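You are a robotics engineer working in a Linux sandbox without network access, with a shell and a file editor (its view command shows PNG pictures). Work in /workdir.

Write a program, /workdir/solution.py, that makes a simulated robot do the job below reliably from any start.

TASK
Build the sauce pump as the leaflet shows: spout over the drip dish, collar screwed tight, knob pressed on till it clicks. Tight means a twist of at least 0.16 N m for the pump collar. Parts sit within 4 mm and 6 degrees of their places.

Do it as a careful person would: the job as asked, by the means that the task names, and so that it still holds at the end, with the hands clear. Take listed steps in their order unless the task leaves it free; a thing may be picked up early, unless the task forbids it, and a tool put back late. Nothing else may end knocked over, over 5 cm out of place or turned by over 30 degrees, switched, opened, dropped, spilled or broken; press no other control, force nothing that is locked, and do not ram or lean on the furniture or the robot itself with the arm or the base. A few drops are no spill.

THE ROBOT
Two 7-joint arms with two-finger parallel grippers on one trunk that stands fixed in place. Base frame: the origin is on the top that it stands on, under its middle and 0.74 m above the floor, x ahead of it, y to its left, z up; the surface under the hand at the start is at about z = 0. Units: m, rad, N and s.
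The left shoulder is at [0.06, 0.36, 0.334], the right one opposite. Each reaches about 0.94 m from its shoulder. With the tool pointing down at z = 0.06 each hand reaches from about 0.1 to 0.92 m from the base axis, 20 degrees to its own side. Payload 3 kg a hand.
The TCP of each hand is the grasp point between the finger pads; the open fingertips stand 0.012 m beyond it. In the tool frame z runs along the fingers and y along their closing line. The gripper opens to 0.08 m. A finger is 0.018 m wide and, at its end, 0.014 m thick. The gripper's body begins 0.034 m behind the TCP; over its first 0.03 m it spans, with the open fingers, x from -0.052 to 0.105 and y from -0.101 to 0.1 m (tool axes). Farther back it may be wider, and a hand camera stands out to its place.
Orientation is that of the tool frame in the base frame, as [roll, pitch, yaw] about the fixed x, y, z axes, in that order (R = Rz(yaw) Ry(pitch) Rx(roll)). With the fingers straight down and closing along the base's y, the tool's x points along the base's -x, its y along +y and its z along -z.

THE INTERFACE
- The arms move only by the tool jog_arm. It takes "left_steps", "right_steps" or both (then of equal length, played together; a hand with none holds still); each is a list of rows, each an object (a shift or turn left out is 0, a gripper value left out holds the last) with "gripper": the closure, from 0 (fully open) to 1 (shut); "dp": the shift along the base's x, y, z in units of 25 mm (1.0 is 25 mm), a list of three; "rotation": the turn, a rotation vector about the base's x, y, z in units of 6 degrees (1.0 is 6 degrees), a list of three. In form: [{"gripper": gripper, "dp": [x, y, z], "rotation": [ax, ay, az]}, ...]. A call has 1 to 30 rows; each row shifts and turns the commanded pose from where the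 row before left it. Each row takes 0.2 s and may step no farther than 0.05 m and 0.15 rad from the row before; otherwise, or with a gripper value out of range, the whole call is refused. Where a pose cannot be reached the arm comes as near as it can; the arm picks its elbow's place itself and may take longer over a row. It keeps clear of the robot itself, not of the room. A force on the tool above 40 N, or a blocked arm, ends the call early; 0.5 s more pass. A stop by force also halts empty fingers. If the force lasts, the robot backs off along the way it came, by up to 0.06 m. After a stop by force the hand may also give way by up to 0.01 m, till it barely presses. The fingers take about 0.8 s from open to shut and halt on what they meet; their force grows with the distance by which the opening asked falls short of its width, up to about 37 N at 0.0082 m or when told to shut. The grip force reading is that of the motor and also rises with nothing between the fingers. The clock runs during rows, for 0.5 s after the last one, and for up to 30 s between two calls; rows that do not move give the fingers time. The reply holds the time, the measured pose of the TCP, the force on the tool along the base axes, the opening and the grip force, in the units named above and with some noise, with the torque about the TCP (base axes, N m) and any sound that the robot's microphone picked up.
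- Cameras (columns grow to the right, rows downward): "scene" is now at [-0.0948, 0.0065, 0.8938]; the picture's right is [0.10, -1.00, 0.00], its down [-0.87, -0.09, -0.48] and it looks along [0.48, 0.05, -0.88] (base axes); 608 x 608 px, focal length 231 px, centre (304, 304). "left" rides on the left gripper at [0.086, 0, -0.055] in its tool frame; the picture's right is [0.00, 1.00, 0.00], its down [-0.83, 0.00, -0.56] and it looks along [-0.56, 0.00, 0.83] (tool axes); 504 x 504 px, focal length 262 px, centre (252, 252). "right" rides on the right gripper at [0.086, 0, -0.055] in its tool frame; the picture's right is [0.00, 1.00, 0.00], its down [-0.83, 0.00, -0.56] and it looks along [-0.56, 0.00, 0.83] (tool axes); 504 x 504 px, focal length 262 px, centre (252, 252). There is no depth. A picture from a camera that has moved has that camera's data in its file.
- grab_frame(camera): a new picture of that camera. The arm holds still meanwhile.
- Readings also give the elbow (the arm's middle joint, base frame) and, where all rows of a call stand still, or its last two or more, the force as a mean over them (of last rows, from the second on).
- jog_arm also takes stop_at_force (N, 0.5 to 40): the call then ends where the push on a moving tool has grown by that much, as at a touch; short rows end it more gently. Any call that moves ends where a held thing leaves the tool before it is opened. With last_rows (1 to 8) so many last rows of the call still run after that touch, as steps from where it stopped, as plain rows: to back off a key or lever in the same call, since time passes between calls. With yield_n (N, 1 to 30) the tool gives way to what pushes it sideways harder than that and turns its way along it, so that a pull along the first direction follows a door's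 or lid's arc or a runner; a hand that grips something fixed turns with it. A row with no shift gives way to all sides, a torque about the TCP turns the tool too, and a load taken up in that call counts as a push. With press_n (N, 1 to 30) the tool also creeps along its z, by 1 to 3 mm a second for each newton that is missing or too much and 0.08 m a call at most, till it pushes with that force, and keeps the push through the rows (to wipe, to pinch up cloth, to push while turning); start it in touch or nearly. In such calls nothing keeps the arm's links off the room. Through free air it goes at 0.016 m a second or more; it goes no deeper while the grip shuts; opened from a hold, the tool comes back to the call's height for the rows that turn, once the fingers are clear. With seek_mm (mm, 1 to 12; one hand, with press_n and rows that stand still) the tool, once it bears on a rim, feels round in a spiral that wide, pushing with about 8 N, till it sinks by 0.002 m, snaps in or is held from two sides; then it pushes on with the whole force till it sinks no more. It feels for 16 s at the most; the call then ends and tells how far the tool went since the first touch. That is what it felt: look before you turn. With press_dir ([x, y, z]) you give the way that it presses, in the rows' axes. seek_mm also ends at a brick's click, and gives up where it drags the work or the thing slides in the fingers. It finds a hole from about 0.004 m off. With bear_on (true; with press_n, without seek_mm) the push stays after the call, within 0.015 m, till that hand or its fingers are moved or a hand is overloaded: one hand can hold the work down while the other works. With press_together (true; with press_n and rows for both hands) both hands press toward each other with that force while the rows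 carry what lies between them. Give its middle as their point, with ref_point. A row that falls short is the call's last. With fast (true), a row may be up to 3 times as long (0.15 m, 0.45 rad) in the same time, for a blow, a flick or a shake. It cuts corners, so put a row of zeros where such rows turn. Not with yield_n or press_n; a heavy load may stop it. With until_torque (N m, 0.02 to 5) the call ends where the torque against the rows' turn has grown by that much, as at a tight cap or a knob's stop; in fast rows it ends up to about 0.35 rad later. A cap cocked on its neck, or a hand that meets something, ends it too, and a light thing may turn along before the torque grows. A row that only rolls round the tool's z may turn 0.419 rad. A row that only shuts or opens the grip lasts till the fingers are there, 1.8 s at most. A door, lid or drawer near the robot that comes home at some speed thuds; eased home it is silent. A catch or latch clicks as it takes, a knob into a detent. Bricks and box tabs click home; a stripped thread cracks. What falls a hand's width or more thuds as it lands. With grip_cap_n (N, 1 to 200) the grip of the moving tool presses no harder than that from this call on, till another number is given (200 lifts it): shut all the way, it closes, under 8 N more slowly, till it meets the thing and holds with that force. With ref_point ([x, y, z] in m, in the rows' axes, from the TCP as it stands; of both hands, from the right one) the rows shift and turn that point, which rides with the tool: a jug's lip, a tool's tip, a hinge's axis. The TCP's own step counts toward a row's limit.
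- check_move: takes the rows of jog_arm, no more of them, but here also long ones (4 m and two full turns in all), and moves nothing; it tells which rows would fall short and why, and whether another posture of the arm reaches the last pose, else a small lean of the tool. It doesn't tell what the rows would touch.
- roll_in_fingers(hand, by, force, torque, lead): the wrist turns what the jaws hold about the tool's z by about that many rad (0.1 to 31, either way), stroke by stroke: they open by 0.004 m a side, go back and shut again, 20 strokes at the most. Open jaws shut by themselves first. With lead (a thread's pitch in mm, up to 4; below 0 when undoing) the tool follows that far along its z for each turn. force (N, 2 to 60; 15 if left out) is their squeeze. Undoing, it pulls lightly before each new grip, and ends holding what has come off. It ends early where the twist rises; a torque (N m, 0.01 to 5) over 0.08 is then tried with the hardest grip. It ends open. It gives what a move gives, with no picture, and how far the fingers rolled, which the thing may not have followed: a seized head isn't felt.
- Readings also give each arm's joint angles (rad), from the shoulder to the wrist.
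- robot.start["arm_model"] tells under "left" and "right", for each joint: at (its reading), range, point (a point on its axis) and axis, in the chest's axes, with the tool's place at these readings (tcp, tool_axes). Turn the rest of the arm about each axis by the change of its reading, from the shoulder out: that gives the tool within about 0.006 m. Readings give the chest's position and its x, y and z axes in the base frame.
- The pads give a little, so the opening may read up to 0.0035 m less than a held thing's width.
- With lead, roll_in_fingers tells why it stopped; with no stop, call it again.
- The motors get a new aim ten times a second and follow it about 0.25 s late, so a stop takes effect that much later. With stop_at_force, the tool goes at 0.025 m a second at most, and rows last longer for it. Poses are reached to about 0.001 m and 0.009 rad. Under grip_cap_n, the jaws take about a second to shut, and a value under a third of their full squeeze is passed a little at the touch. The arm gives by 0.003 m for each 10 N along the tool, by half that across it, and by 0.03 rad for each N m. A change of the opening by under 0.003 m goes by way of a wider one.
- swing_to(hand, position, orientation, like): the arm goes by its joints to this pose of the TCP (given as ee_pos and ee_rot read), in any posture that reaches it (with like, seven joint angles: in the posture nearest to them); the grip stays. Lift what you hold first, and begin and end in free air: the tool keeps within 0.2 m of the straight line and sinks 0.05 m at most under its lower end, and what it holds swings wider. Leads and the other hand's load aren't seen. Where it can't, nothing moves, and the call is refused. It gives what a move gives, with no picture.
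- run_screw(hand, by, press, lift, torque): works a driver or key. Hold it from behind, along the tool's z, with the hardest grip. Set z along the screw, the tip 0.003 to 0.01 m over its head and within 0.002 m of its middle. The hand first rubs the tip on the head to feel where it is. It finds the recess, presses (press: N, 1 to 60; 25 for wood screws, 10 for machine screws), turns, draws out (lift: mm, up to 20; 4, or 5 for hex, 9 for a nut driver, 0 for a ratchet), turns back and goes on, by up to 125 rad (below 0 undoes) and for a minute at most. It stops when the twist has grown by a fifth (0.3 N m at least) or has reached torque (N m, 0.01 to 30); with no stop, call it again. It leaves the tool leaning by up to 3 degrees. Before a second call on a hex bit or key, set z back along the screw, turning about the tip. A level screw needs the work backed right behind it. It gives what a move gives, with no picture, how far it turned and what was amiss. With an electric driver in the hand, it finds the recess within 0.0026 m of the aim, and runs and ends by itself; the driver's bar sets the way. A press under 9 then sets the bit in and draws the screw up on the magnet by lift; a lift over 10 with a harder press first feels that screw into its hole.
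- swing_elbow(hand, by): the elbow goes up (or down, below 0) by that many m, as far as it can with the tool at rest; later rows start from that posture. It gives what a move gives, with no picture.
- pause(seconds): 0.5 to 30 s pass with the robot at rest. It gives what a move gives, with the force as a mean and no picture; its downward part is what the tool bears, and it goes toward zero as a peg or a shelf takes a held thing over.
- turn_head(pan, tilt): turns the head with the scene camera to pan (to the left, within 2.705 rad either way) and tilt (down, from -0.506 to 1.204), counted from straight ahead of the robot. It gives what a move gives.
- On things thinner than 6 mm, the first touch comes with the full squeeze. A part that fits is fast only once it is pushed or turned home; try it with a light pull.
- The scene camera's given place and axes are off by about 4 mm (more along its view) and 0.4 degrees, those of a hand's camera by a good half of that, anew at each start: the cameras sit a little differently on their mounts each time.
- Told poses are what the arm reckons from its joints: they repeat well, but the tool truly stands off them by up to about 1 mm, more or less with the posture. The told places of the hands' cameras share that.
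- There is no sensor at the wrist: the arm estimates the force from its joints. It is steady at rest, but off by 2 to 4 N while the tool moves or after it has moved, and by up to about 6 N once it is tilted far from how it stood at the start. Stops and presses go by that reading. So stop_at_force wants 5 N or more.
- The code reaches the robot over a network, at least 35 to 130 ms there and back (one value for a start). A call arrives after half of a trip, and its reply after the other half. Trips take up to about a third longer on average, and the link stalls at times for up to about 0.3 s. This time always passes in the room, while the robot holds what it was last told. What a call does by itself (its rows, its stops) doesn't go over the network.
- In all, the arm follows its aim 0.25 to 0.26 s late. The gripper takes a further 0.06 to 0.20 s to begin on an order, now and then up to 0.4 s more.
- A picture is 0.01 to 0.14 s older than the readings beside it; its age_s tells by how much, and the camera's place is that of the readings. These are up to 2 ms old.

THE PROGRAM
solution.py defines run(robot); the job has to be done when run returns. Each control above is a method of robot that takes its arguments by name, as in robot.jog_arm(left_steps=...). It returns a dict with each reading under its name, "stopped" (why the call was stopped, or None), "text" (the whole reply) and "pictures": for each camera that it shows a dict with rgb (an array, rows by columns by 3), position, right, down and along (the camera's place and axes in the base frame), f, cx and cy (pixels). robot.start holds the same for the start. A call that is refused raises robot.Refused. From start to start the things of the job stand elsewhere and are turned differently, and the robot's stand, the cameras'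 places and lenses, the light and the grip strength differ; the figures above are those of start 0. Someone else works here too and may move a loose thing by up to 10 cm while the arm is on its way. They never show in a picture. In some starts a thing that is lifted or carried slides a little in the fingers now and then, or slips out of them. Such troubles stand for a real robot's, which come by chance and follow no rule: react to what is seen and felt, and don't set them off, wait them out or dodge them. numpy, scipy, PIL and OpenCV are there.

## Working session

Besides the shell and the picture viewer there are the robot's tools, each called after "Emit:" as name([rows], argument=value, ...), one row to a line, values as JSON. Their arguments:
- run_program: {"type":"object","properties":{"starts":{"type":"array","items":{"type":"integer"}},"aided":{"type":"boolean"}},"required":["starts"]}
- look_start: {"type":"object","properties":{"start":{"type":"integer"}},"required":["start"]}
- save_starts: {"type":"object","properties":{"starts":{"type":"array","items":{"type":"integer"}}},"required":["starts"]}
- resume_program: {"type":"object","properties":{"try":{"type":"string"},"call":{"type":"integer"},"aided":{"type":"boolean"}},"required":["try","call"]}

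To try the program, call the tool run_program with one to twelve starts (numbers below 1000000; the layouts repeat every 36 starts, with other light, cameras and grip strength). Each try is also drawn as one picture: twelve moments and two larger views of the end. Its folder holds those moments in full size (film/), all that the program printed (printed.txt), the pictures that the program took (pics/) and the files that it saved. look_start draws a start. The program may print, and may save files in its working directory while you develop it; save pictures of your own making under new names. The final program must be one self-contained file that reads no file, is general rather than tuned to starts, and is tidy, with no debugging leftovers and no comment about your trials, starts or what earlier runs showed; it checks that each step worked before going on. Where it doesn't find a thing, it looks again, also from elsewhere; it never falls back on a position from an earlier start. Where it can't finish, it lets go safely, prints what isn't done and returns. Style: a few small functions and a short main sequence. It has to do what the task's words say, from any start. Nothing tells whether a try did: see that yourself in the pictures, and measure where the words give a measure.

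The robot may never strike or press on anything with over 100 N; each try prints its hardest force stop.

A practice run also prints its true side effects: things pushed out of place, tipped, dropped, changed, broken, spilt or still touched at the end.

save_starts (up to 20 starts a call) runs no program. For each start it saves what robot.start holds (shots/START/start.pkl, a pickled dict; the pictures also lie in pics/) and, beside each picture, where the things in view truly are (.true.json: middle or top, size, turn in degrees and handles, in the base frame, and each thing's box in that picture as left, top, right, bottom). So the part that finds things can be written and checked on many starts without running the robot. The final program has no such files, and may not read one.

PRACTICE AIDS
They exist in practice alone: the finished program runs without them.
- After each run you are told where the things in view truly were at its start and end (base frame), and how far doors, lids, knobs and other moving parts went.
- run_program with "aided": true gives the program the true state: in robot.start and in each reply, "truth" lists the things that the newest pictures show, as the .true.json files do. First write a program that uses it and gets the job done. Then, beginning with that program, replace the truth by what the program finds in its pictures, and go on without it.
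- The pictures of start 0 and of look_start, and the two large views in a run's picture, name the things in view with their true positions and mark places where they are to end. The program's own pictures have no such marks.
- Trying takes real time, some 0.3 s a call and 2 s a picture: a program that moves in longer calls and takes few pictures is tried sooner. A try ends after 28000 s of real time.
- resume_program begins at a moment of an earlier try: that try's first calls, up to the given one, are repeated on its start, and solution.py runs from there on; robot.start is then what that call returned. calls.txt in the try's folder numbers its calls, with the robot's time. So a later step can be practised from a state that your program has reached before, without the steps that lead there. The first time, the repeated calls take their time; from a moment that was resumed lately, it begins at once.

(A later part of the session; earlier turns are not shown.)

```bash
cd /workdir && cat src/see.py src/find.py
```

```text
# ---------------------------------------------------------------- seeing

LENS = shift([.0857, 0, -.0546]) @ spin(Y, -34) @ spin(Z, 90)


def blur(image, sigma):
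    return cv2.GaussianBlur(image, (0, 0), sigma)


def morph(image, operation, size):
    return cv2.morphologyEx(np.float32(image), operation, cv2.getStructuringElement(cv2.MORPH_ELLIPSE, (size, size)))


def sample(image, uv):
    """Image values at rows of pixel places; zero outside the picture."""
    out = cv2.remap(image, uv.reshape(-1, uv.shape[-2], 2).astype(np.float32) - .5, None, cv2.INTER_LINEAR)
    return out.reshape(uv.shape[:-1] + image.shape[2:])


def edge_map(rgb):
    """Strength and direction of the edges, the direction as a doubled angle."""
    tone = blur(np.log(rgb.astype(np.float32) + 25), .6)
    gx, gy = (cv2.Scharr(tone, -1, *d) / 32 for d in ((1, 0), (0, 1)))
    field = np.dstack([(gy * gy - gx * gx).sum(2), -2 * (gx * gy).sum(2)])
    energy = (gx * gx + gy * gy).sum(2)
    return field / (.5 * energy + blur(energy, 2) + .0015)[..., None]


def colour_mask(rgb, colour):
    """Pixels that are striped, blue, green or plain (steel, white, black); print on orange cloth doesn't count."""
    r, g, b = np.moveaxis(blur(rgb.astype(np.float32), .7) + 12, 2, 0)
    blue, green = (b > 1.2 * r) & (b > 1.05 * g), (g > 1.2 * r) & (g > 1.15 * b)
    wood = (r > 1.45 * b) & (r < 1.6 * g)
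    warmth, redness = (np.median(np.append(ratio[wood], usual)) for ratio, usual in ((r / b, 2), (r / g, 1.3)))
    cloth = morph(morph(r > 1.25 * redness * g, cv2.MORPH_OPEN, 5), cv2.MORPH_CLOSE, 25) > 0
    if colour == "striped":
        stripes = morph(g, cv2.MORPH_CLOSE, 7) > 1.15 * morph(g, cv2.MORPH_OPEN, 7) + 1
        return morph(morph(stripes & ~cloth, cv2.MORPH_CLOSE, 7), cv2.MORPH_OPEN, 9)
    mask = {"blue": blue, "green": green, "plain": ~(blue | green | cloth | (r > .74 * warmth * b))}[colour]
    return morph(morph(mask, cv2.MORPH_OPEN, 3), cv2.MORPH_CLOSE, 9)


def agreement(edges, way):
    """How well sampled edges agree with these directions, from -1 to 1."""
    u, v = way[..., 0], way[..., 1]
    return (edges[..., 0] * (u * u - v * v) + 2 * edges[..., 1] * u * v) / (u * u + v * v + 1e-9)


class View:
    """One picture of a hand's camera, with the hand that is in front of it."""

    def __init__(self, picture, arm):
        self.arm, self.rgb, self.edges = arm, picture["rgb"], edge_map(picture["rgb"])
        self.told = frame(picture["position"], [picture[k] for k in ("right", "down", "along")])
        self.f, self.centre = picture["f"], np.array([picture["cx"], picture["cy"]])
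        self.tool = self.told @ inv(LENS)
        self.screens = [(gripper(round(1000 * arm.opening), seen=True), self.tool)]

    @lru_cache(40)
    def stencil(self, colour):
        """The same view, showing only what has this colour."""
        view = copy(self)
        view.rgb = np.dstack([blur(np.float32(200) * colour_mask(self.rgb, colour), 1.2)] * 3)
        view.edges = edge_map(view.rgb + 200)
        return view

    @property
    def T(self):
        return self.told @ self.arm.mount

    def project(self, local):
        return self.centre + self.f * local[..., :2] / np.maximum(local[..., 2:], 1e-3)

    def pixels(self, points):
        return self.project(carry(inv(self.T), points))

    def shows(self, points, others=()):
        """Which points lie in the picture and are not behind the hand or the other things."""
        seen = (np.abs(self.pixels(points) - self.centre) < self.centre - 4).all(-1)
        for shape, T in [*self.screens, *others]:
            own = carry(inv(T), np.vstack([points, self.T[:3, 3]]))
            own, eye = own[:-1], own[-1]
            way = eye - own
            reach = np.clip(((shape.middle - own) * way).sum(1) / (way * way).sum(1), 0, 1)
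            near = seen & (norm(own + reach[:, None] * way - shape.middle, axis=1) < shape.radius)
            if near.any():
                seen[near] = ~shape.hides(own[near], eye)
        return seen

    def outline(self, shape, T, others, steps):
        """Visible edge points of a shape, their normals and lengths in pixels, and the agreement across them."""
        points, along, length = shape.outline(spot(inv(T), self.T[:3, 3]))
        seen = self.shows(carry(T, points), others)
        if not seen.any():
            return np.zeros((0, 3)), np.zeros((0, 2)), np.zeros(0), np.zeros((0, len(steps)))
        points, ahead = carry(T, points[seen]), carry(T, points[seen] + 1e-4 * along[seen])
        uv = self.pixels(points)
        way = unit(self.pixels(ahead) - uv)
        normal = way[:, ::-1] * [1, -1]
        profile = agreement(sample(self.edges, uv[:, None] + steps[:, None] * normal[:, None]), way[:, None])
        return points, normal, length[seen] * self.f / norm(points - self.T[:3, 3], axis=1), profile

    def offsets(self, shape, T, others, reach):
        """Per edge point: pixels to the nearest fitting edge, a weight, and the effect of moving the point."""
        steps = np.arange(-2 * reach - 1, 2 * reach + 1.1, .5)
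        points, normal, length, profile = self.outline(shape, T, others, steps)
        lower, mid, upper = profile[:, :-2], profile[:, 1:-1], profile[:, 2:]
        merit = mid * (mid >= np.maximum(lower, upper)) * np.exp(-.5 * (steps[1:-1] / reach) ** 2)
        pick = np.arange(len(points)), merit.argmax(1)
        bend = np.maximum(2 * mid[pick] - lower[pick] - upper[pick], 1e-6)
        offset = steps[1:-1][pick[1]] + np.clip(.25 * (upper[pick] - lower[pick]) / bend, -.5, .5)
        p = carry(inv(self.T), points)
        slope = np.column_stack([normal, -(normal * p[:, :2]).sum(1) / p[:, 2]]) * self.f / p[:, 2:]
        return points, offset, np.maximum(merit[pick], 0) * np.minimum(length, 8) / 8, slope @ self.T[:3, :3].T


def lever(points, slope, hub):
    """Effect on each edge point of shifts, and of turns about a hub."""
    return np.hstack([slope, np.cross(points - hub, slope)])


def fit(shape, T, views, others, slack, first_reach, axes=np.eye(4), hub=None, start=None):
    """Pull a shape's outline onto the pictures' edges; slack is how far pose T may be off along the axes."""
    hub, P, A = shape.middle if hub is None else hub, T if start is None else start, np.kron(np.eye(2), axes[:3, :3])
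    stiff = A @ np.diag(1 / np.square(slack)) @ A.T
    for reach in np.geomspace(first_reach, 1, 8):
        H, g = stiff.copy(), stiff @ gap(P @ shift(hub), T @ shift(hub))
        for view in views:
            points, offset, weight, slope = view.offsets(shape, P, others, reach)
            J = lever(points, slope, spot(P, hub))
            H, g = H + (J.T * weight) @ J, g + (J.T * weight) @ offset
        P = nudged(P, np.linalg.solve(H, g), hub)
    return P


def matched(shape, T, views, others):
    """How many pixels of the visible outline lie on fitting edges, and how many there are."""
    outlines = [view.outline(shape, T, others, np.array([-.6, 0, .6]))[2:] for view in views]
    return sum(profile.max(1) @ length for length, profile in outlines), sum(length.sum() for length, _ in outlines)


def support(shape, T, views, others):
    """Mean agreement of the pictures' edges with the visible outline."""
    good, size = matched(shape, T, views, others)
    return good / (size + 30)


# ---------------------------------------------------------------- finding

FLAT, LOOSE = (.02, .02, .0003, .002, .002, .2), (.01, .01, .003, .1, .1, .3)  # how far a pose may be off, in m and rad
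SNUG = (.0008, .0008, .0003, .001, .001, .008)
SIGHTS = unit(np.array([ring(np.sqrt(1 - z * z), z, n=233)[89 * i % 233] for i, z in enumerate(np.linspace(-1, 1, 233))]))


def covered(view, items, margin=0):
    """Mask of the pixels that these shapes cover, grown by a margin."""
    mask = np.zeros(view.rgb.shape[:2], np.uint8)
    for shape, T in items:
        for piece in shape.pieces:
            local = carry(inv(view.T) @ T, piece)
            if (local[:, 2] > .005).sum() > 2:
                cv2.fillConvexPoly(mask, cv2.convexHull(view.project(local[local[:, 2] > .005]).astype(np.int32)), 1)
    return cv2.dilate(mask, np.ones((2 * margin + 1,) * 2)) > 0


def unexplained(view, name, things):
    """Mask of the pixels that show neither the robot nor another thing that is known."""
    known = [(SHAPES[n], T) for n, T in things.items() if n != name and (name in FIXTURES or n not in BENEATH)]
    return ~covered(view, [*view.screens, (TRUNK, np.eye(4)), *known], 1)


@lru_cache(None)
def sketches(shape):
    """For each line of sight, some points of the outline and then a point just beside each along its edge."""
    found = []
    for sight in SIGHTS:
        points, along, length = shape.outline(shape.middle + .35 * sight)
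        pick = np.searchsorted(np.cumsum(length), np.linspace(.01, .99, 44) * length.sum())
        found.append(np.vstack([points[pick], points[pick] + .002 * along[pick]]))
    return np.array(found, np.float32)


def rough_scores(shape, poses, views, fields):
    """For each pose, how well its outline agrees with the spread edges in all views that show it."""
    total, seen = np.zeros((2, len(poses)))
    for view, field in zip(views, fields):
        inside = np.flatnonzero((np.abs(view.pixels(spot(poses, shape.middle)) / view.centre - 1) < 1 + shape.radius).all(1))
        for part in (inside[i:i + 2000] for i in range(0, len(inside), 2000)):
            local = (inv(view.T) @ poses[part]).astype(np.float32)
            sight = (spot(local, shape.middle)[:, None] @ local[:, :3, :3])[:, 0] @ -SIGHTS.T
            uv = view.project(carry(local, sketches(shape)[sight.argmax(1)]))
            found = sample(field, uv[:, :44])
            total[part] += agreement(found, uv[:, 44:] - uv[:, :44]).mean(1)
            seen[part] += found[..., 2].mean(1)
    return total / (seen + .8)


def spread_edges(views, mask, step):
    """Mean edge field of some versions of one view, spread by about a step, with the mask as third layer."""
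    fields = [blur(view.edges * mask[..., None], 430 * step) for view in views]
    return np.dstack([np.mean([f / (norm(f, axis=2, keepdims=True) + .0012 / step) for f in fields], 0), mask])


def floor_height(things, places):
    """Height of the table or board under each place."""
    places = places * [1, 1, 0] + .004 * Z
    on = [SHAPES[n].distance(carry(inv(T), places)) < 0 for n, T in things.items() if "board" in n]
    return .008 * np.any([np.zeros(len(places), bool)] + on, 0)


def resting_poses(name, stencils, masks, things, step):
    """Poses all over the table, in the ways it rests, at which most views show the thing's colour."""
    shape, (_, core, _, attitudes) = SHAPES[name], LOOKS[name]
    table = np.mgrid[-.06:.7:step, -.66:.7:step, 0:1].T
    if name not in FIXTURES:
        table[..., 2] = floor_height(things, table.reshape(-1, 3)).reshape(table.shape[:-1])
    poses, apart = [], [cv2.distanceTransform(np.uint8(s.rgb[..., 0] < 100), cv2.DIST_L2, 3) for s in stencils]
    for tilt, turns in attitudes:
        attitude = spin(X, tilt) @ shift(-np.divide(core, 1000))
        places, votes = table - Z * shape.lowest(attitude), 0
        for view, mask, distance in zip(stencils, masks, apart):
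            uv = view.pixels(places)
            votes += (sample(mask, uv) > .9) * np.where(sample(distance, uv) < 1 + 160 * shape.radius, 1, -1)
        poses.append((shift(places[votes > 0])[:, None] @ spin(Z, turns) @ attitude).reshape(-1, 4, 4))
    return np.concatenate(poses)


def guesses(name, views, things, step):
    """The likeliest few poses of a thing, at first resting flat and then shaken about."""
    shape, stencils = SHAPES[name], [view.stencil(LOOKS[name][0]) for view in views]
    masks = [np.float32(unexplained(view, name, things)) for view in views]
    fields = [spread_edges(pair, m, step) for *pair, m in zip(stencils, telling(name, views), masks)]
    poses = resting_poses(name, stencils, masks, things, step)
    score, marks, best = rough_scores(shape, poses, views, fields), carry(poses, shape.middle + np.diag(shape.half)), []
    while len(best) < 14 and (score > .05).any():
        best.append(score.argmax())
        score[norm(marks - marks[best[-1]], axis=2).max(1) < 3 * step] = 0
    poses, free = poses[best], name in PARTS
    for size in (1, 1, .6, .4, .3) if best else ():
        steps = RANDOM.normal(0, size, (80, len(poses), 6)) * [step, step, .003 * free, .12 * free, .12 * free, .08]
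        tried = np.concatenate([poses[None], nudged(poses, steps, shape.middle)])
        score = rough_scores(shape, tried.reshape(-1, 4, 4), views, fields).reshape(tried.shape[:2])
        score -= 20 * np.maximum(np.abs(shape.lowest(tried) - .004) - .005, 0) * free
        poses = tried[score.argmax(0), range(len(poses))][np.argsort(-score.max(0))]
    return poses[:6]


def contrast(name, T, stencils, things):
    """How much of the thing's colour there is inside its outline, and how little just outside."""
    inside, outside = [[100]], [[0] * 20]
    for view in stencils:
        free, (own, rim, halo) = unexplained(view, name, things), (covered(view, [(SHAPES[name], T)], m) for m in (0, 2, 8))
        inside.append(view.rgb[own & free, 0])
        outside.append(view.rgb[halo & ~rim & free, 0])
    return (np.concatenate(inside).mean() / 200) ** .5 * (1 - np.concatenate(outside).mean() / 250) ** (2 * (name in PARTS))


def glint(T, views, things):
    """How much brighter than its rim the middle of a ball at pose T is, summed over the views that show it."""
    middle, total = spot(T, SHAPES["ball"].middle), 0
    for view in views:
        rings = np.array([middle + ring(r, 0) @ view.T[:3, :3].T for r in (.0008, .002, .0035, .0065)])
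        red = sample(np.float32(view.rgb[..., 0]), view.pixels(rings))
        if view.shows(middle[None], placed(things, "ball"))[0]:
            total += np.clip(red[:3].max() / (np.percentile(red[3], 70) + 10) - 1, 0, .6)
    return total


def telling(name, views):
    """The versions of the views whose edges tell most about the thing."""
    return [view.stencil(LOOKS[name][0]) for view in views] if name == "spring" else views


def placed(things, *but):
    return [(SHAPES[name], T) for name, T in things.items() if name not in but]


def rating(name, T, views, things):
    """How well a thing at pose T explains the pictures' edges and colours."""
    views = [view for view in views if view.shows(carry(T, SHAPES[name].corners)).any()]
    edges = support(SHAPES[name], T, telling(name, views), placed(things, name))
    return edges * contrast(name, T, [view.stencil(LOOKS[name][0]) for view in views], things)


def rested(name, T, things):
    """The pose set down on the table or a board, if it is close to that."""
    shape = SHAPES[name]
    if name not in PARTS or name == "ball":
        T = shift(spot(T, shape.middle)) @ spin(Z, heading(T)) @ shift(-shape.middle)
    corners = carry(T, shape.corners)
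    air = (corners[:, 2] - floor_height(things, corners)).min() if name in PARTS else T[2, 3]
    return shift(-Z * air) @ T if abs(air) < .005 else T


def search(name, views, things):
    """Poses at which the thing may be, the likeliest first."""
    shape, step, found = SHAPES[name], np.clip(SHAPES[name].radius / 13, .004, .016), []
    for T in guesses(name, views, things, step):
        near = [view for view in views if view.shows(carry(T, shape.corners)).any()]
        T = fit(shape, T, telling(name, near), placed(things, name), LOOSE if name in PARTS else FLAT, 2 + 300 * step)
        score = rating(name, T, near, things) * (glint(T, near, things) if name == "ball" else 1)
        buried = name in PARTS and any(shape.room(T[None], *thing) < -.005 for thing in placed(things, name, *BENEATH))
        if score > LOOKS[name][2] and not buried:
            found.append((score, rested(name, T, things)))
    return [T for _, T in sorted(found, key=lambda f: -f[0])]


def wire_scores(poses, view, edges):
    """For each pose of the spring, how well the edges run along its wire, and not beside it."""
    local = carry(np.float32(inv(view.T) @ poses), np.float32(WIRE))
    uv = view.project(local)
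    way = np.gradient(uv, axis=1)
    across, length = unit(way)[..., ::-1] * [1, -1] * view.f * .0012 / local[..., 2:], norm(way, axis=-1)
    found = sum(k * sample(edges, uv + s * across) for s, k in ((-1.8, -.3), (-.9, .4), (0, .2), (.9, .4), (1.8, -.3)))
    return (agreement(found, way) * length).sum(1) / length.sum(1)


def trace_spring(view, posed, steps):
    """Shake steps from the spring's supposed pose, and its turn about itself, until its wire fits the picture best."""
    edges = blur(view.edges, .7)
    merit = lambda s: wire_scores(posed(s[:, :6]) @ spin(Z, 90 * s[:, 6]), view, edges) - .004 * (s[:, :6] ** 2).sum(1)
    steps = np.column_stack([steps, RANDOM.uniform(0, 4, len(steps))])
    steps = steps[np.argsort(-merit(steps))[:50]]
    for size in np.geomspace(.3, .04, 16):
        tried = steps + RANDOM.normal(0, size, (40, *steps.shape)) * np.linspace(0, 1.5, 40)[:, None, None]
        score = merit(tried.reshape(-1, 7)).reshape(40, -1)
        steps = tried[score.argmax(0), range(len(steps))][np.argsort(-score.max(0))[:3 + len(steps) * 3 // 4]]
    return posed(steps[0, :6])


def unspun(name, P, T):
    """Pose P of a round thing, turned about itself to be most like pose T."""
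    R = inv(P) @ T
    if name == "ball":
        return shift(spot(P, SHAPES[name].middle) - spot(T, SHAPES[name].middle)) @ T
    return P @ turn(Z * np.arctan2(R[1, 0] - R[0, 1], R[0, 0] + R[1, 1])) if name in PARTS[2:] else P


def refit(name, T, views, things, tight, loose, axes=np.eye(4), hub=None):
    """Fit a thing that should be at pose T; a pose farther off is taken only where it fits clearly better."""
    shape, others = SHAPES[name], placed(things, name)
    hub = shape.middle if hub is None else hub
    posed = lambda steps: nudged(T, steps * loose @ np.kron(np.eye(2), axes[:3, :3]).T, hub)
    steps = RANDOM.normal(0, 1, (4000, 6)) * RANDOM.uniform(.2, 2, (4000, 1))
    if name == "spring":
        return unspun(name, trace_spring(views[-1], posed, steps), T)
    fields = [spread_edges([view], np.float32(~covered(view, view.screens, 1)), .006) for view in views]
    starts = posed(steps[np.argsort(-rough_scores(shape, posed(steps), views, fields))[:6]])
    fits = [fit(shape, T, views, others, tight, 5, axes, hub)]
    fits += [fit(shape, T, views, others, loose, 5, axes, hub, P) for P in (T, *starts)]
    good, size = np.array([matched(shape, P, views, others) for P in fits]).T
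    return unspun(name, fits[np.argmax(good - .3 * size + (.04 * size + 15) * (np.arange(len(fits)) == 0))], T)


def calibrate(arms, views, things):
    """Fit the cameras' mounts together with the places of the big flat things."""
    names = [name for name in FIXTURES if name in things]
    for reach in (3, 2, 2, 1.5, 1, 1):
        H = np.diag(np.r_[np.tile([.002] * 3 + [.004] * 3, 2), np.tile([.05, .05, .0002, .001, .001, .5], len(names))] ** -2.)
        g = H[:, :12] @ np.concatenate([gap(arm.mount, np.eye(4)) for arm in arms])
        for k, name in enumerate(names):
            for view in views:
                points, offset, weight, slope = view.offsets(SHAPES[name], things[name], placed(things, name), reach)
                J = np.zeros((len(points), len(H) // 6, 6))
                J[:, arms.index(view.arm)] = -lever(points, slope, view.T[:3, 3]) @ np.kron(np.eye(2), view.T[:3, :3])
                J[:, 2 + k] = lever(points, slope, things[name][:3, 3])
                J = J.reshape(len(points), len(H))
                H, g = H + (J.T * weight) @ J, g + (J.T * weight) @ offset
        steps = np.linalg.solve(H, g).reshape(-1, 6)
        for arm, step in zip(arms, steps):
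            arm.mount = nudged(arm.mount, step)
        for name, step in zip(names, steps[2:]):
            things[name] = nudged(things[name], step * [1, 1, 0, 0, 0, 1])
```

```bash
cd /workdir && cat src/arm.py src/bench.py src/plan.py
```

```text
# ---------------------------------------------------------------- arms

REST = np.array([0, -.3, 0, 2.2, 0, 1.2, 0])
SWEEP = np.array([.6, .6, .5, .5, .3, .35, .2])
BOUNDS = np.array([[-.35, -.66, 0], [.66, .95, 1.2]])


class Arm:
    """One arm: its kinematics, its rough form as balls, and its present state."""

    def __init__(self, hand, start):
        model, chest = start["arm_model"][hand], np.array(start["chest position"])
        self.hand, self.zero, self.load, self.mount = hand, np.array(model["at"]), None, np.eye(4)
        self.bias = np.zeros(6)
        self.low, self.high = np.array(model["range"]).T
        self.axes, self.points = unit(np.array(model["axis"])), np.array(model["point"]) + chest
        self.tool = frame(model["tcp"] + chest, model["tool_axes"])
        self.twists = np.zeros((7, 4, 4))
        self.twists[:, :3, :3] = np.cross(np.eye(3), self.axes[:, None])
        self.twists[:, :3, 3] = np.cross(self.points, self.axes)
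        (shoulder, _, upper, elbow, wrist, _, flange), axes = self.points, self.axes
        fore = axes[4] * ((elbow - wrist) @ axes[4])
        balls = [(0, shoulder + s * axes[1], .075) for s in (-.06, .06)]
        balls += [(2, shoulder + s * (upper - shoulder), .07) for s in (.35, .6, .85)]
        balls += [(3, elbow + s * axes[3], .068) for s in (-.05, .05)]
        balls += [(4, wrist + s * fore, .062) for s in (.8, .6, .4)]
        balls += [(4, wrist + a * fore + s * axes[5], r) for a, r in ((.22, .055), (0, .062)) for s in (-.065, .065)]
        balls += [(5, flange - s * self.tool[:3, 2], .055) for s in (.09, .14)]
        self.ball_links, self.ball_points, self.radii = map(np.array, zip(*balls))
        self.note(start)

    def note(self, reply):
        read = lambda key: np.array(reply[f"{self.hand}_{key}"])
        self.q, self.opening = read("joint angles"), float(read("grip_width"))
        self.told = shift(read("ee_pos")) @ turn(Rotation.from_euler("xyz", read("ee_rot")).as_rotvec())

    @property
    def T(self):
        """The tool's pose, made to agree with the place of its camera."""
        return nudged(self.told, self.bias)

    def shape(self):
        return gripper(2 * round(500 * self.opening))

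    def held(self):
        """The part in the hand, if any, as a list of shape and pose."""
        return [(SHAPES[self.load.name], self.T @ self.load.pose)] if self.load else []

    def links(self, q):
        a = (q - self.zero)[..., None, None]
        steps = np.eye(4) + np.sin(a) * self.twists + (1 - np.cos(a)) * (self.twists @ self.twists)
        return np.stack(list(accumulate(np.moveaxis(steps, -3, 0), np.matmul)), -3)

    def form(self, q):
        """Tool poses and ball centres in these postures."""
        links = self.links(q)
        own = links[..., self.ball_links, :3, :]
        return links[..., -1, :, :] @ self.tool, (own[..., :3] * self.ball_points[:, None]).sum(-1) + own[..., 3]

    def strain(self, q):
        """How awkward postures are, joint by joint."""
        limits = np.exp((self.low - q) / .2) + np.exp((q - self.high) / .2)
        return 2 * limits + np.array([.1, .05, .1, 0, .1, .03, .02]) * (q - REST) ** 2

    def solve(self, goals, q, easing=0, rounds=8):
        """Postures that reach the goals, found from postures q, and which of them do reach."""
        for i in range(easing + rounds):
            links = self.links(q)
            tool = links[:, -1] @ self.tool
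            axes = (links[..., :3, :3] * self.axes[:, None]).sum(-1)
            points = (links[..., :3, :3] * self.points[:, None]).sum(-1) + links[..., :3, 3]
            J = np.concatenate([np.cross(axes, tool[:, None, :3, 3] - points), .3 * axes], -1)
            miss = gap(tool, goals) * [1, 1, 1, .3, .3, .3]
            ease = np.clip((self.strain(q - .01) - self.strain(q + .01)) * 8, -.3, .3) * (i < easing)
            left = miss - (J * ease[..., None]).sum(1)
            step = ease + (J @ np.linalg.solve(J.transpose(0, 2, 1) @ J + 2e-4 * np.eye(6), left[..., None]))[..., 0]
            q = np.clip(q + step / np.maximum(1, 2 * np.abs(step).max(1, keepdims=True)), self.low + .05, self.high - .05)
        return q, norm(miss, axis=1) < 5e-4


def tool_room(hand, load, tools, obstacles):
    """Free room round a hand, and the load in it, at each tool pose."""
    room = np.full(tools.shape[:-2], np.inf)
    for shape, poses in [(hand, tools)] + ([(SHAPES[load.name], tools @ load.pose)] if load else []):
        room = np.min([room, shape.lowest(poses)] + [shape.room(poses, *thing) for thing in obstacles], 0)
    return room


def arm_room(arm, q, hand, load, other, other_q, obstacles):
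    """Free room round the arm, and between its hand and the robot, in each posture."""
    tools, centres = arm.form(q)
    other_tool, other_centres = other.form(other_q)
    rooms = [np.minimum(centres - BOUNDS[0], BOUNDS[1] - centres).min(-1) - arm.radii]
    rooms += [shape.distance(carry(inv(T), centres), .12) - arm.radii
              for shape, T in [*obstacles, (other.shape(), other_tool)]]
    rooms += [TRUNK.distance(centres[..., 5:, :], .12) - arm.radii[5:] - .005]
    rooms += [(norm(centres[..., None, :] - other_centres, axis=-1) - other.radii).min(-1) - arm.radii - .015]
    rooms += [(norm(centres[..., -6:, None, :] - centres[..., None, :3, :], axis=-1) - arm.radii[:3]).min(-1) - .06]
    near = np.concatenate([centres[..., :7, :], np.broadcast_to(other_centres, centres.shape)], -2)
    for shape, poses in [(hand, tools)] + ([(SHAPES[load.name], tools @ load.pose)] if load else []):
        corners = carry(poses, shape.corners)[..., :2]
        rooms += [np.minimum(corners - BOUNDS[0, :2], BOUNDS[1, :2] - corners).min(-1)]
        rooms += [shape.distance(carry(inv(poses), near), .12) - np.r_[arm.radii[:7], other.radii + .015]]
        rooms += [shape.room(poses, *body)[..., None] for body in ((other.shape(), other_tool), (TRUNK, np.eye(4)))]
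    return np.concatenate(rooms, -1).min(-1)


# ---------------------------------------------------------------- moving

PARK = np.array([0, -.6, 0, 1.9, 0, 1.6, 0])
SEEDS = REST + np.array([[0, 0, 0, 0, 0, 0, -1.8], [0, 0, 0, 0, 0, 0, .8], [-1.2, -.5, 1.2, .4, 0, 0, -1],
                         [1.2, -.5, -1.2, .4, 0, 0, -1], [-.6, .6, .3, .3, 1.6, 0, 0], [.6, .6, -.3, .3, -1.6, 0, 0]])


class Bench:
    """The robot, and what it knows of the things on the table."""

    def __init__(self, robot):
        self.robot, self.things, self.built, self.heard, self.mishaps = robot, {}, [], "", 0
        self.empty, self.taken_from = [], None  # places where a part wasn't after all; where the held part lay
        self.arms = [Arm(hand, robot.start) for hand in ("left", "right")]

    def call(self, control, **arguments):
        try:
            reply = getattr(self.robot, control)(**arguments)
        except self.robot.Refused as refusal:
            raise Trouble(f"a move was refused: {refusal}")
        for arm in self.arms:
            arm.note(reply)
        self.heard += "".join(line for line in reply["text"].splitlines() if line.startswith("heard"))
        return reply

    def look(self, arm):
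        view = View(self.robot.grab_frame(camera=arm.hand)["pictures"][arm.hand], arm)
        arm.bias, other = gap(arm.told, view.tool), self.other(arm)
        view.screens += [(other.shape(), other.T)] if other.load else []
        return view

    def other(self, arm):
        return self.arms[arm is self.arms[0]]

    def obstacles(self, *but):
        return placed(self.things, *but)

    def room(self, arm, q):
        """Free room round the arm as it is now, in each of these postures."""
        hand, other = arm.shape(), self.other(arm)
        obstacles = self.obstacles(arm.load and arm.load.name) + other.held()
        return np.minimum(tool_room(hand, arm.load, arm.form(q)[0], obstacles),
                          arm_room(arm, q, hand, arm.load, other, other.q, obstacles))

    def postures(self, arm, paths, load=None):
        """For each path of tool poses: the easiest free postures along it, and their cost."""
        seeds = np.tile(SEEDS, (len(paths), 1))
        paths = np.repeat(paths, len(SEEDS), 0)
        way = paths[:, 0, :2, 3] - .2 * paths[:, 0, :2, 2] - arm.points[0, :2]
        seeds[:, 0] += np.arctan2(way[:, 1], way[:, 0]) * arm.axes[0, 2]
        q, ok = arm.solve(paths[:, 0], seeds, easing=22)
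        track, cost = np.repeat(q[:, None], paths.shape[1], 1), np.full(len(q), np.inf)
        for i in range(1, paths.shape[1]):
            track[ok, i], reached = arm.solve(paths[ok, i], track[ok, i - 1])
            ok[ok] = reached & (np.abs(track[ok, i] - track[ok, i - 1]).max(1) < .7)
        other = self.other(arm)
        other_q = other.q if other.load and not load else PARK
        room = arm_room(arm, track[ok], gripper(60), load, other, other_q, self.obstacles(load and load.name)).min(1)
        cost[ok] = np.where(room > .003, arm.strain(track[ok]).sum(2).max(1) + .01 / (room + .002), np.inf)
        best = cost.reshape(-1, len(SEEDS)).argmin(1) + np.arange(0, len(q), len(SEEDS))
        return track[best], cost[best]

    def open_way(self, arm, a, b, margin):
        """Does the way between two postures keep the margin, or gain room where it starts or ends with less?"""
        length = norm((b - a) * SWEEP)
        s = np.linspace(0, 1, 3 + int(length / .012))
        q = a + s[:, None] * (b - a)
        for part in (np.r_[0:len(s) - 1:5, -1], slice(None)):
            room = self.room(arm, q[part])
            need = np.minimum(room[0] + .05 * length * s[part], room[-1] + .05 * length * (1 - s[part]))
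            if (room < np.minimum(margin, need) - .002).any():
                return False
        return True

    def waypoints(self, arm, ends, spread, margin):
        """Free postures round the two ends of a move, and between them and the parked one."""
        q = np.repeat(ends, 70, 0)
        steps = RANDOM.normal([.4, 0, .8, 0, 0, 0], [.5, .5, .4, 1, 1, 2], (140, 6)) * RANDOM.uniform(.02, .25, (140, 1))
        near, _ = arm.solve(nudged(arm.form(q)[0], steps), q + RANDOM.normal(0, spread / 3, q.shape), rounds=10)
        far = RANDOM.dirichlet([.6] * 3, 70) @ np.vstack([ends, PARK]) + RANDOM.normal(0, spread, (70, 7))
        nodes = np.clip(np.vstack([near, far, PARK]), arm.low + .1, arm.high - .1)
        return nodes[self.room(arm, nodes) > .004 + margin / 3]

    def route(self, arm, goal):
        """Postures that lead round everything from the present one to the goal."""
        ends = np.array([arm.q, goal])
        if self.open_way(arm, *ends, .022):
            return ends
        for spread, margin in ((.2, .022), (.4, .022), (.2, .014), (.7, .014), (.3, .009), (1, .009)):
            nodes = np.vstack([ends, self.waypoints(arm, ends, spread, margin)])
            heights = arm.form(nodes)[0][:, 2, 3] * bool(arm.load)
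            cost = .08 + norm((nodes[:, None] - nodes) * SWEEP, axis=2) ** 2 + np.abs(heights[:, None] - heights)
            free = lru_cache(None)(lambda a, b: self.open_way(arm, nodes[a], nodes[b], margin))
            for _ in range(250):
                far, before = dijkstra(cost, indices=1, return_predecessors=True)
                way = [0]
                while way[-1] > 1 or len(way) == 1:
                    way.append(before[way[-1]])
                if way[-1] < 0:
                    break
                shut = next((pair for pair in zip(way, way[1:]) if not free(*pair)), None)
                if not shut:
                    short = [0]
                    while short[-1] != 1:
                        short.append(next(k for k in way[::-1] if free(short[-1], k)))
                    return nodes[short]
                cost[shut] = cost[shut[::-1]] = 0
        raise Trouble(f"no free way for the {arm.hand} arm")

    def swing(self, arm, a, b):
        """Go from posture a to posture b, in halves where the robot finds the tool's way too crooked."""
        T = arm.form(b)[0]
        try:
            reply = self.call("swing_to", hand=arm.hand, position=T[:3, 3].tolist(), like=b.tolist(),
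                              orientation=Rotation.from_matrix(T[:3, :3]).as_euler("xyz").tolist())
        except Trouble:
            if np.abs(b - a).max() < .3:
                raise
            self.swing(arm, a, (a + b) / 2)
            return self.swing(arm, (a + b) / 2, b)
        if reply["stopped"]:
            raise Trouble(f"the {arm.hand} arm was stopped: {reply['stopped']}")

    def travel(self, arm, goal):
        if np.abs(goal - arm.q).max() > .025:
            way = self.route(arm, goal)
            for a, b in zip(way, way[1:]):
                self.swing(arm, a, b)

    def jog(self, arm, rows, **options):
        return self.call("jog_arm", **{arm.hand + "_steps": rows}, **options)

    def glide(self, arm, T, pace=.02, **options):
        """Move the tool straight to pose T; tells whether something stopped it."""
        step = gap(arm.T, T)
        n = min(30, 1 + int(max(norm(step[:3]) / pace, norm(step[3:]) / .1)))
        row = {"dp": (step[:3] / n / .025).tolist(), "rotation": (np.degrees(step[3:]) / n / 6).tolist()}
        return self.jog(arm, [row] * n, **options)["stopped"]

    def grip(self, arm, opening):
        if abs(min(opening, .08) - arm.opening) > .0015 or not opening:
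            self.jog(arm, [{"gripper": float(np.clip(1 - opening / .08, 0, 1))}])


# ---------------------------------------------------------------- planning

Way = namedtuple("Way", "point width turns slants cost")
Grip = namedtuple("Grip", "name pose width final")  # a part's pose in the tool frame, and whether it can be built in so
Grasp = namedtuple("Grasp", "tool grip opening cost")
ROUND, TOP, SIDE = np.arange(0, 360, 15), np.arange(-60, 61, 15), np.arange(75, 286, 15)
WAYS = {  # grip point and width in mm; turns of the hand about the part's axis, its slants from that axis; cost
    "jar": [Way((0, 0, 104), 58, (0, 180), TOP, 0)] + [Way((x, 0, 105), 3, (90, 270), TOP, 2) for x in (-58, 58)],
    "body": [Way((0, 0, 130), 35, ROUND, TOP[3:6], 0)] + [Way((0, 0, 85 - z), 33, ROUND, SIDE, z / 25) for z in (0, 10, 25, 45)],
    "ball": [Way((0, 0, 8), 16, ROUND, TOP, 0)],
    "spring": [Way((0, 0, 65), 26, ROUND, TOP, 0)] + [Way((0, 0, z), 26, ROUND, SIDE, z / 50) for z in (12, 25)],
    "plunger": [Way((0, 0, z), 12, ROUND, TOP, (82 - z) / 30) for z in (82, 72)]
    + [Way((0, 0, z), width, ROUND, SIDE, 0) for z, width in ((7, 28), (28, 12), (42, 12))],
    "collar": [Way((0, 0, 16.5), 46, ROUND, TOP, 0), Way((0, 0, 10), 46, ROUND, TOP, .2), Way((0, 0, 4), 46, ROUND, SIDE, 0)],
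    "knob": [Way((0, 0, 20), 38, ROUND, TOP, 0), Way((0, 0, 3), 22, ROUND, SIDE, 0)],
}
PASSING = 2.5  # the cost of passing a part from hand to hand
MARGINS = (.003, .002, .0005, -.002)  # the room asked for round a grasping hand: first on a plain grid of grasps, then wriggling


def backed(tools, distances, way=None):
    """Each tool pose drawn back by the distances, along its own axis or along a way in base axes."""
    steps = np.array(distances)[:, None]
    return tools[:, None] @ shift(-Z * steps) if way is None else shift(way * steps) @ tools[:, None]


def hands_on(way, attitudes):
    """Tool poses in a part's own frame, from the hand's turn, slant and lean in degrees and its offsets in mm."""
    turns, slants, leans, aside, back = np.moveaxis(attitudes, -1, 0)
    offsets = np.stack([aside, 0 * back, -back], -1) / 1000
    return shift(np.divide(way.point, 1000)) @ spin(Z, turns) @ spin(Y, slants) @ spin(X, leans) @ DOWN @ shift(offsets)


def plain_attitudes(turns, slants):
    return np.reshape(np.meshgrid(turns, slants, 0., 0., 2.5), (5, -1)).T


def steep(tools):
    return (tools[..., 2, 2] < -.5) & (np.abs(tools[..., 2, 1]) < .45)


def wriggled(way, P, attitudes, around, lean):
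    """The roomiest of the attitudes, each shaken about for more room, and then for an upright hand and a deep hold."""
    def merit(tried):
        tools = P @ hands_on(way, tried)
        room = tool_room(gripper(way.width + 10), None, backed(tools, [0, .025, .06]), around).min(1)
        return 1000 * np.minimum(room, .004) - 3 * tools[:, 2, 2] - .2 * norm(tried[:, 3:], axis=1) + 99 * steep(tools)

    best = attitudes + [0, 0, 0, 0, 4]
    best = best[np.argsort(-merit(best))[:40]]
    low, high = [-720, way.slants[0], -lean, -4, 1], [720, way.slants[-1], lean, 4, 9]
    for size in np.geomspace(1, .1, 24):
        steps = RANDOM.normal(0, size, (6, *best.shape)) * [10 * (way.turns is ROUND), 10, lean / 3, 2, 2]
        tried = np.concatenate([best[None], np.clip(best + steps, low, high)])
        score = merit(tried.reshape(-1, 5)).reshape(len(tried), -1)
        best = tried[score.argmax(0), range(len(best))][np.argsort(-score.max(0))[:3 + len(best) * 5 // 6]]
    return best


def free_grasps(way, P, tools, own, around, margin):
    """For each tool pose: the least rise and widest opening that let the hand come in and shut freely, and their cost."""
    left, point = np.arange(len(tools)), spot(P, np.divide(way.point, 1000))
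    for extra, rise in ((e, r) for e in (18, 10) for r in (0, .002, .004, .006, .008, .01)):
        tried, opening = shift(Z * rise) @ tools[left], min(80, way.width + extra)
        room = tool_room(gripper(way.width), None, tried, around)
        free = (room > margin / 2) & (np.abs(spot(inv(tried), point)) < [.007, .003, .0095]).all(1)
        rooms = tool_room(gripper(opening), None, backed(tried[free], [0, .005, .012, .022, .035, .05, .07]), [*around, own])
        room[free] = np.where(rooms[:, 0] > margin / 2, rooms[:, 1:].min(1), -1)
        free &= room > margin
        for k in np.flatnonzero(free):
            yield left[k], tried[k], opening, 40 * rise + 4 / extra + .003 / max(room[k], .001)
        left = left[~free]


def leaves_room(grip):
    """Can the other hand take a part by its top while it is held so?"""
    way = WAYS[grip.name][0]
    takers = hands_on(way, plain_attitudes(ROUND[::2], 0))
    return gripper(way.width).room(takers, gripper(grip.width), inv(grip.pose)).max() > .008


def grasps(bench, name, margin):
    """The ways to take hold of a part where it is; one that is held already is taken by its top alone."""
    own, holder = (SHAPES[name], bench.things[name]), [(arm.shape(), arm.T) for arm in bench.arms if arm.load]
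    around = bench.obstacles(name) + holder
    ends = [np.eye(4), spin(X, 180) @ shift(-.075 * Z)] if name == "spring" and not holder else [np.eye(4)]
    for P, way in ((own[1] @ end, way) for end in ends for way in WAYS[name] if not (holder and way.slants is SIDE)):
        final, level = way.slants is not SIDE, np.degrees(np.arctan2(P[2, 1], P[2, 0])) * (way.turns is ROUND)
        attitudes = plain_attitudes(np.add(way.turns, level), way.slants)
        attitudes = attitudes[steep(P @ hands_on(way, attitudes))]
        if margin < MARGINS[0] and len(attitudes):
            attitudes = wriggled(way, P, attitudes, [*around, own, (TRUNK, np.eye(4))], 25 if name == "ball" else 4)
        tools, slants = P @ hands_on(way, attitudes), attitudes[:, 1]
        costs = way.cost + 1 + tools[:, 2, 2] + 2 * np.abs(tools[:, 2, 1]) + final * ((slants / 60) ** 2 + (slants > 20) * .5)
        for k, tool, opening, price in free_grasps(way, P, tools, own, around, margin):
            grip = Grip(name, inv(tool) @ P, way.width, final)
            if final or leaves_room(grip):
                yield Grasp(tool, grip, opening, costs[k] + price + RANDOM.random() * bench.mishaps)


def set_down(bench, arm, grip, goals, rise):
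    """The cheapest way to lower a held part onto one of the goal poses: its cost, that goal, and a posture over it,
    a little aside so that the hand's camera sees past the part."""
    tools = goals @ inv(grip.pose)
    paths = np.concatenate([backed(tools, [rise, rise, rise / 2, 0], Z), backed(tools, [.035, .07])], 1)
    paths[:, 0, :2, 3] -= .045 * tools[:, :2, 0]
    around = bench.obstacles(grip.name)
    keep = np.flatnonzero(tool_room(gripper(min(80, grip.width + 10)), None, paths, around).min(1) > .0004)
    keep = keep[tool_room(gripper(grip.width), grip, paths[keep, :2], around).min(1) > .005]
    if not len(keep):
        return np.inf, None, None
    track, cost = bench.postures(arm, paths[keep], grip)
    return cost.min(), goals[keep[cost.argmin()]], track[cost.argmin(), 0]


def choose(bench, name, margin):
    """The cheapest free arm, grasp and posture with which a part can be built in or passed on, or None."""
    found, options = list(grasps(bench, name, margin)), []
    tools = np.array([g.tool for g in found]).reshape(-1, 4, 4)
    paths = np.concatenate([backed(tools, [0, .035, .07]), backed(tools, [.03, .06], Z)], 1)
    for arm in (arm for arm in bench.arms if found and not arm.load):
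        track, cost = bench.postures(arm, paths)
        options += [(c + g.cost + PASSING * (not g.grip.final), arm, g, q[2]) for c, g, q in zip(cost, found, track) if c < np.inf]
    least, best = np.inf, None
    for cost, arm, grasp, posture in sorted(options, key=lambda option: option[0]):
        if cost + .7 > least:
            break
        cost += set_down(bench, arm, grasp.grip, *targets(bench, name))[0] if grasp.grip.final else .7
        if cost < least:
            least, best = cost, (arm, grasp, posture)
    return best


def offering(bench, arm):
    """A posture that holds the part out in free air, its top up or toward the other hand."""
    side, top = np.sign(arm.points[0, 1]), SHAPES[arm.load.name].corners[:, 2].max()
    leans, turns = np.reshape(np.meshgrid([0, 25, 50], ROUND), (2, -1))
    tools = shift([.4, 0, .42]) @ spin(X, side * leans) @ spin(Z, turns) @ shift(-top * Z) @ inv(arm.load.pose)
    track, cost = bench.postures(arm, backed(tools, [0, .07]), arm.load)
    cost += leans / 50 + side * tools[:, 1, 2] + RANDOM.random(len(cost)) * bench.mishaps
    if cost.min() == np.inf:
        raise Trouble(f"the {arm.load.name} can't be held out")
    return track[cost.argmin(), 0]
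```

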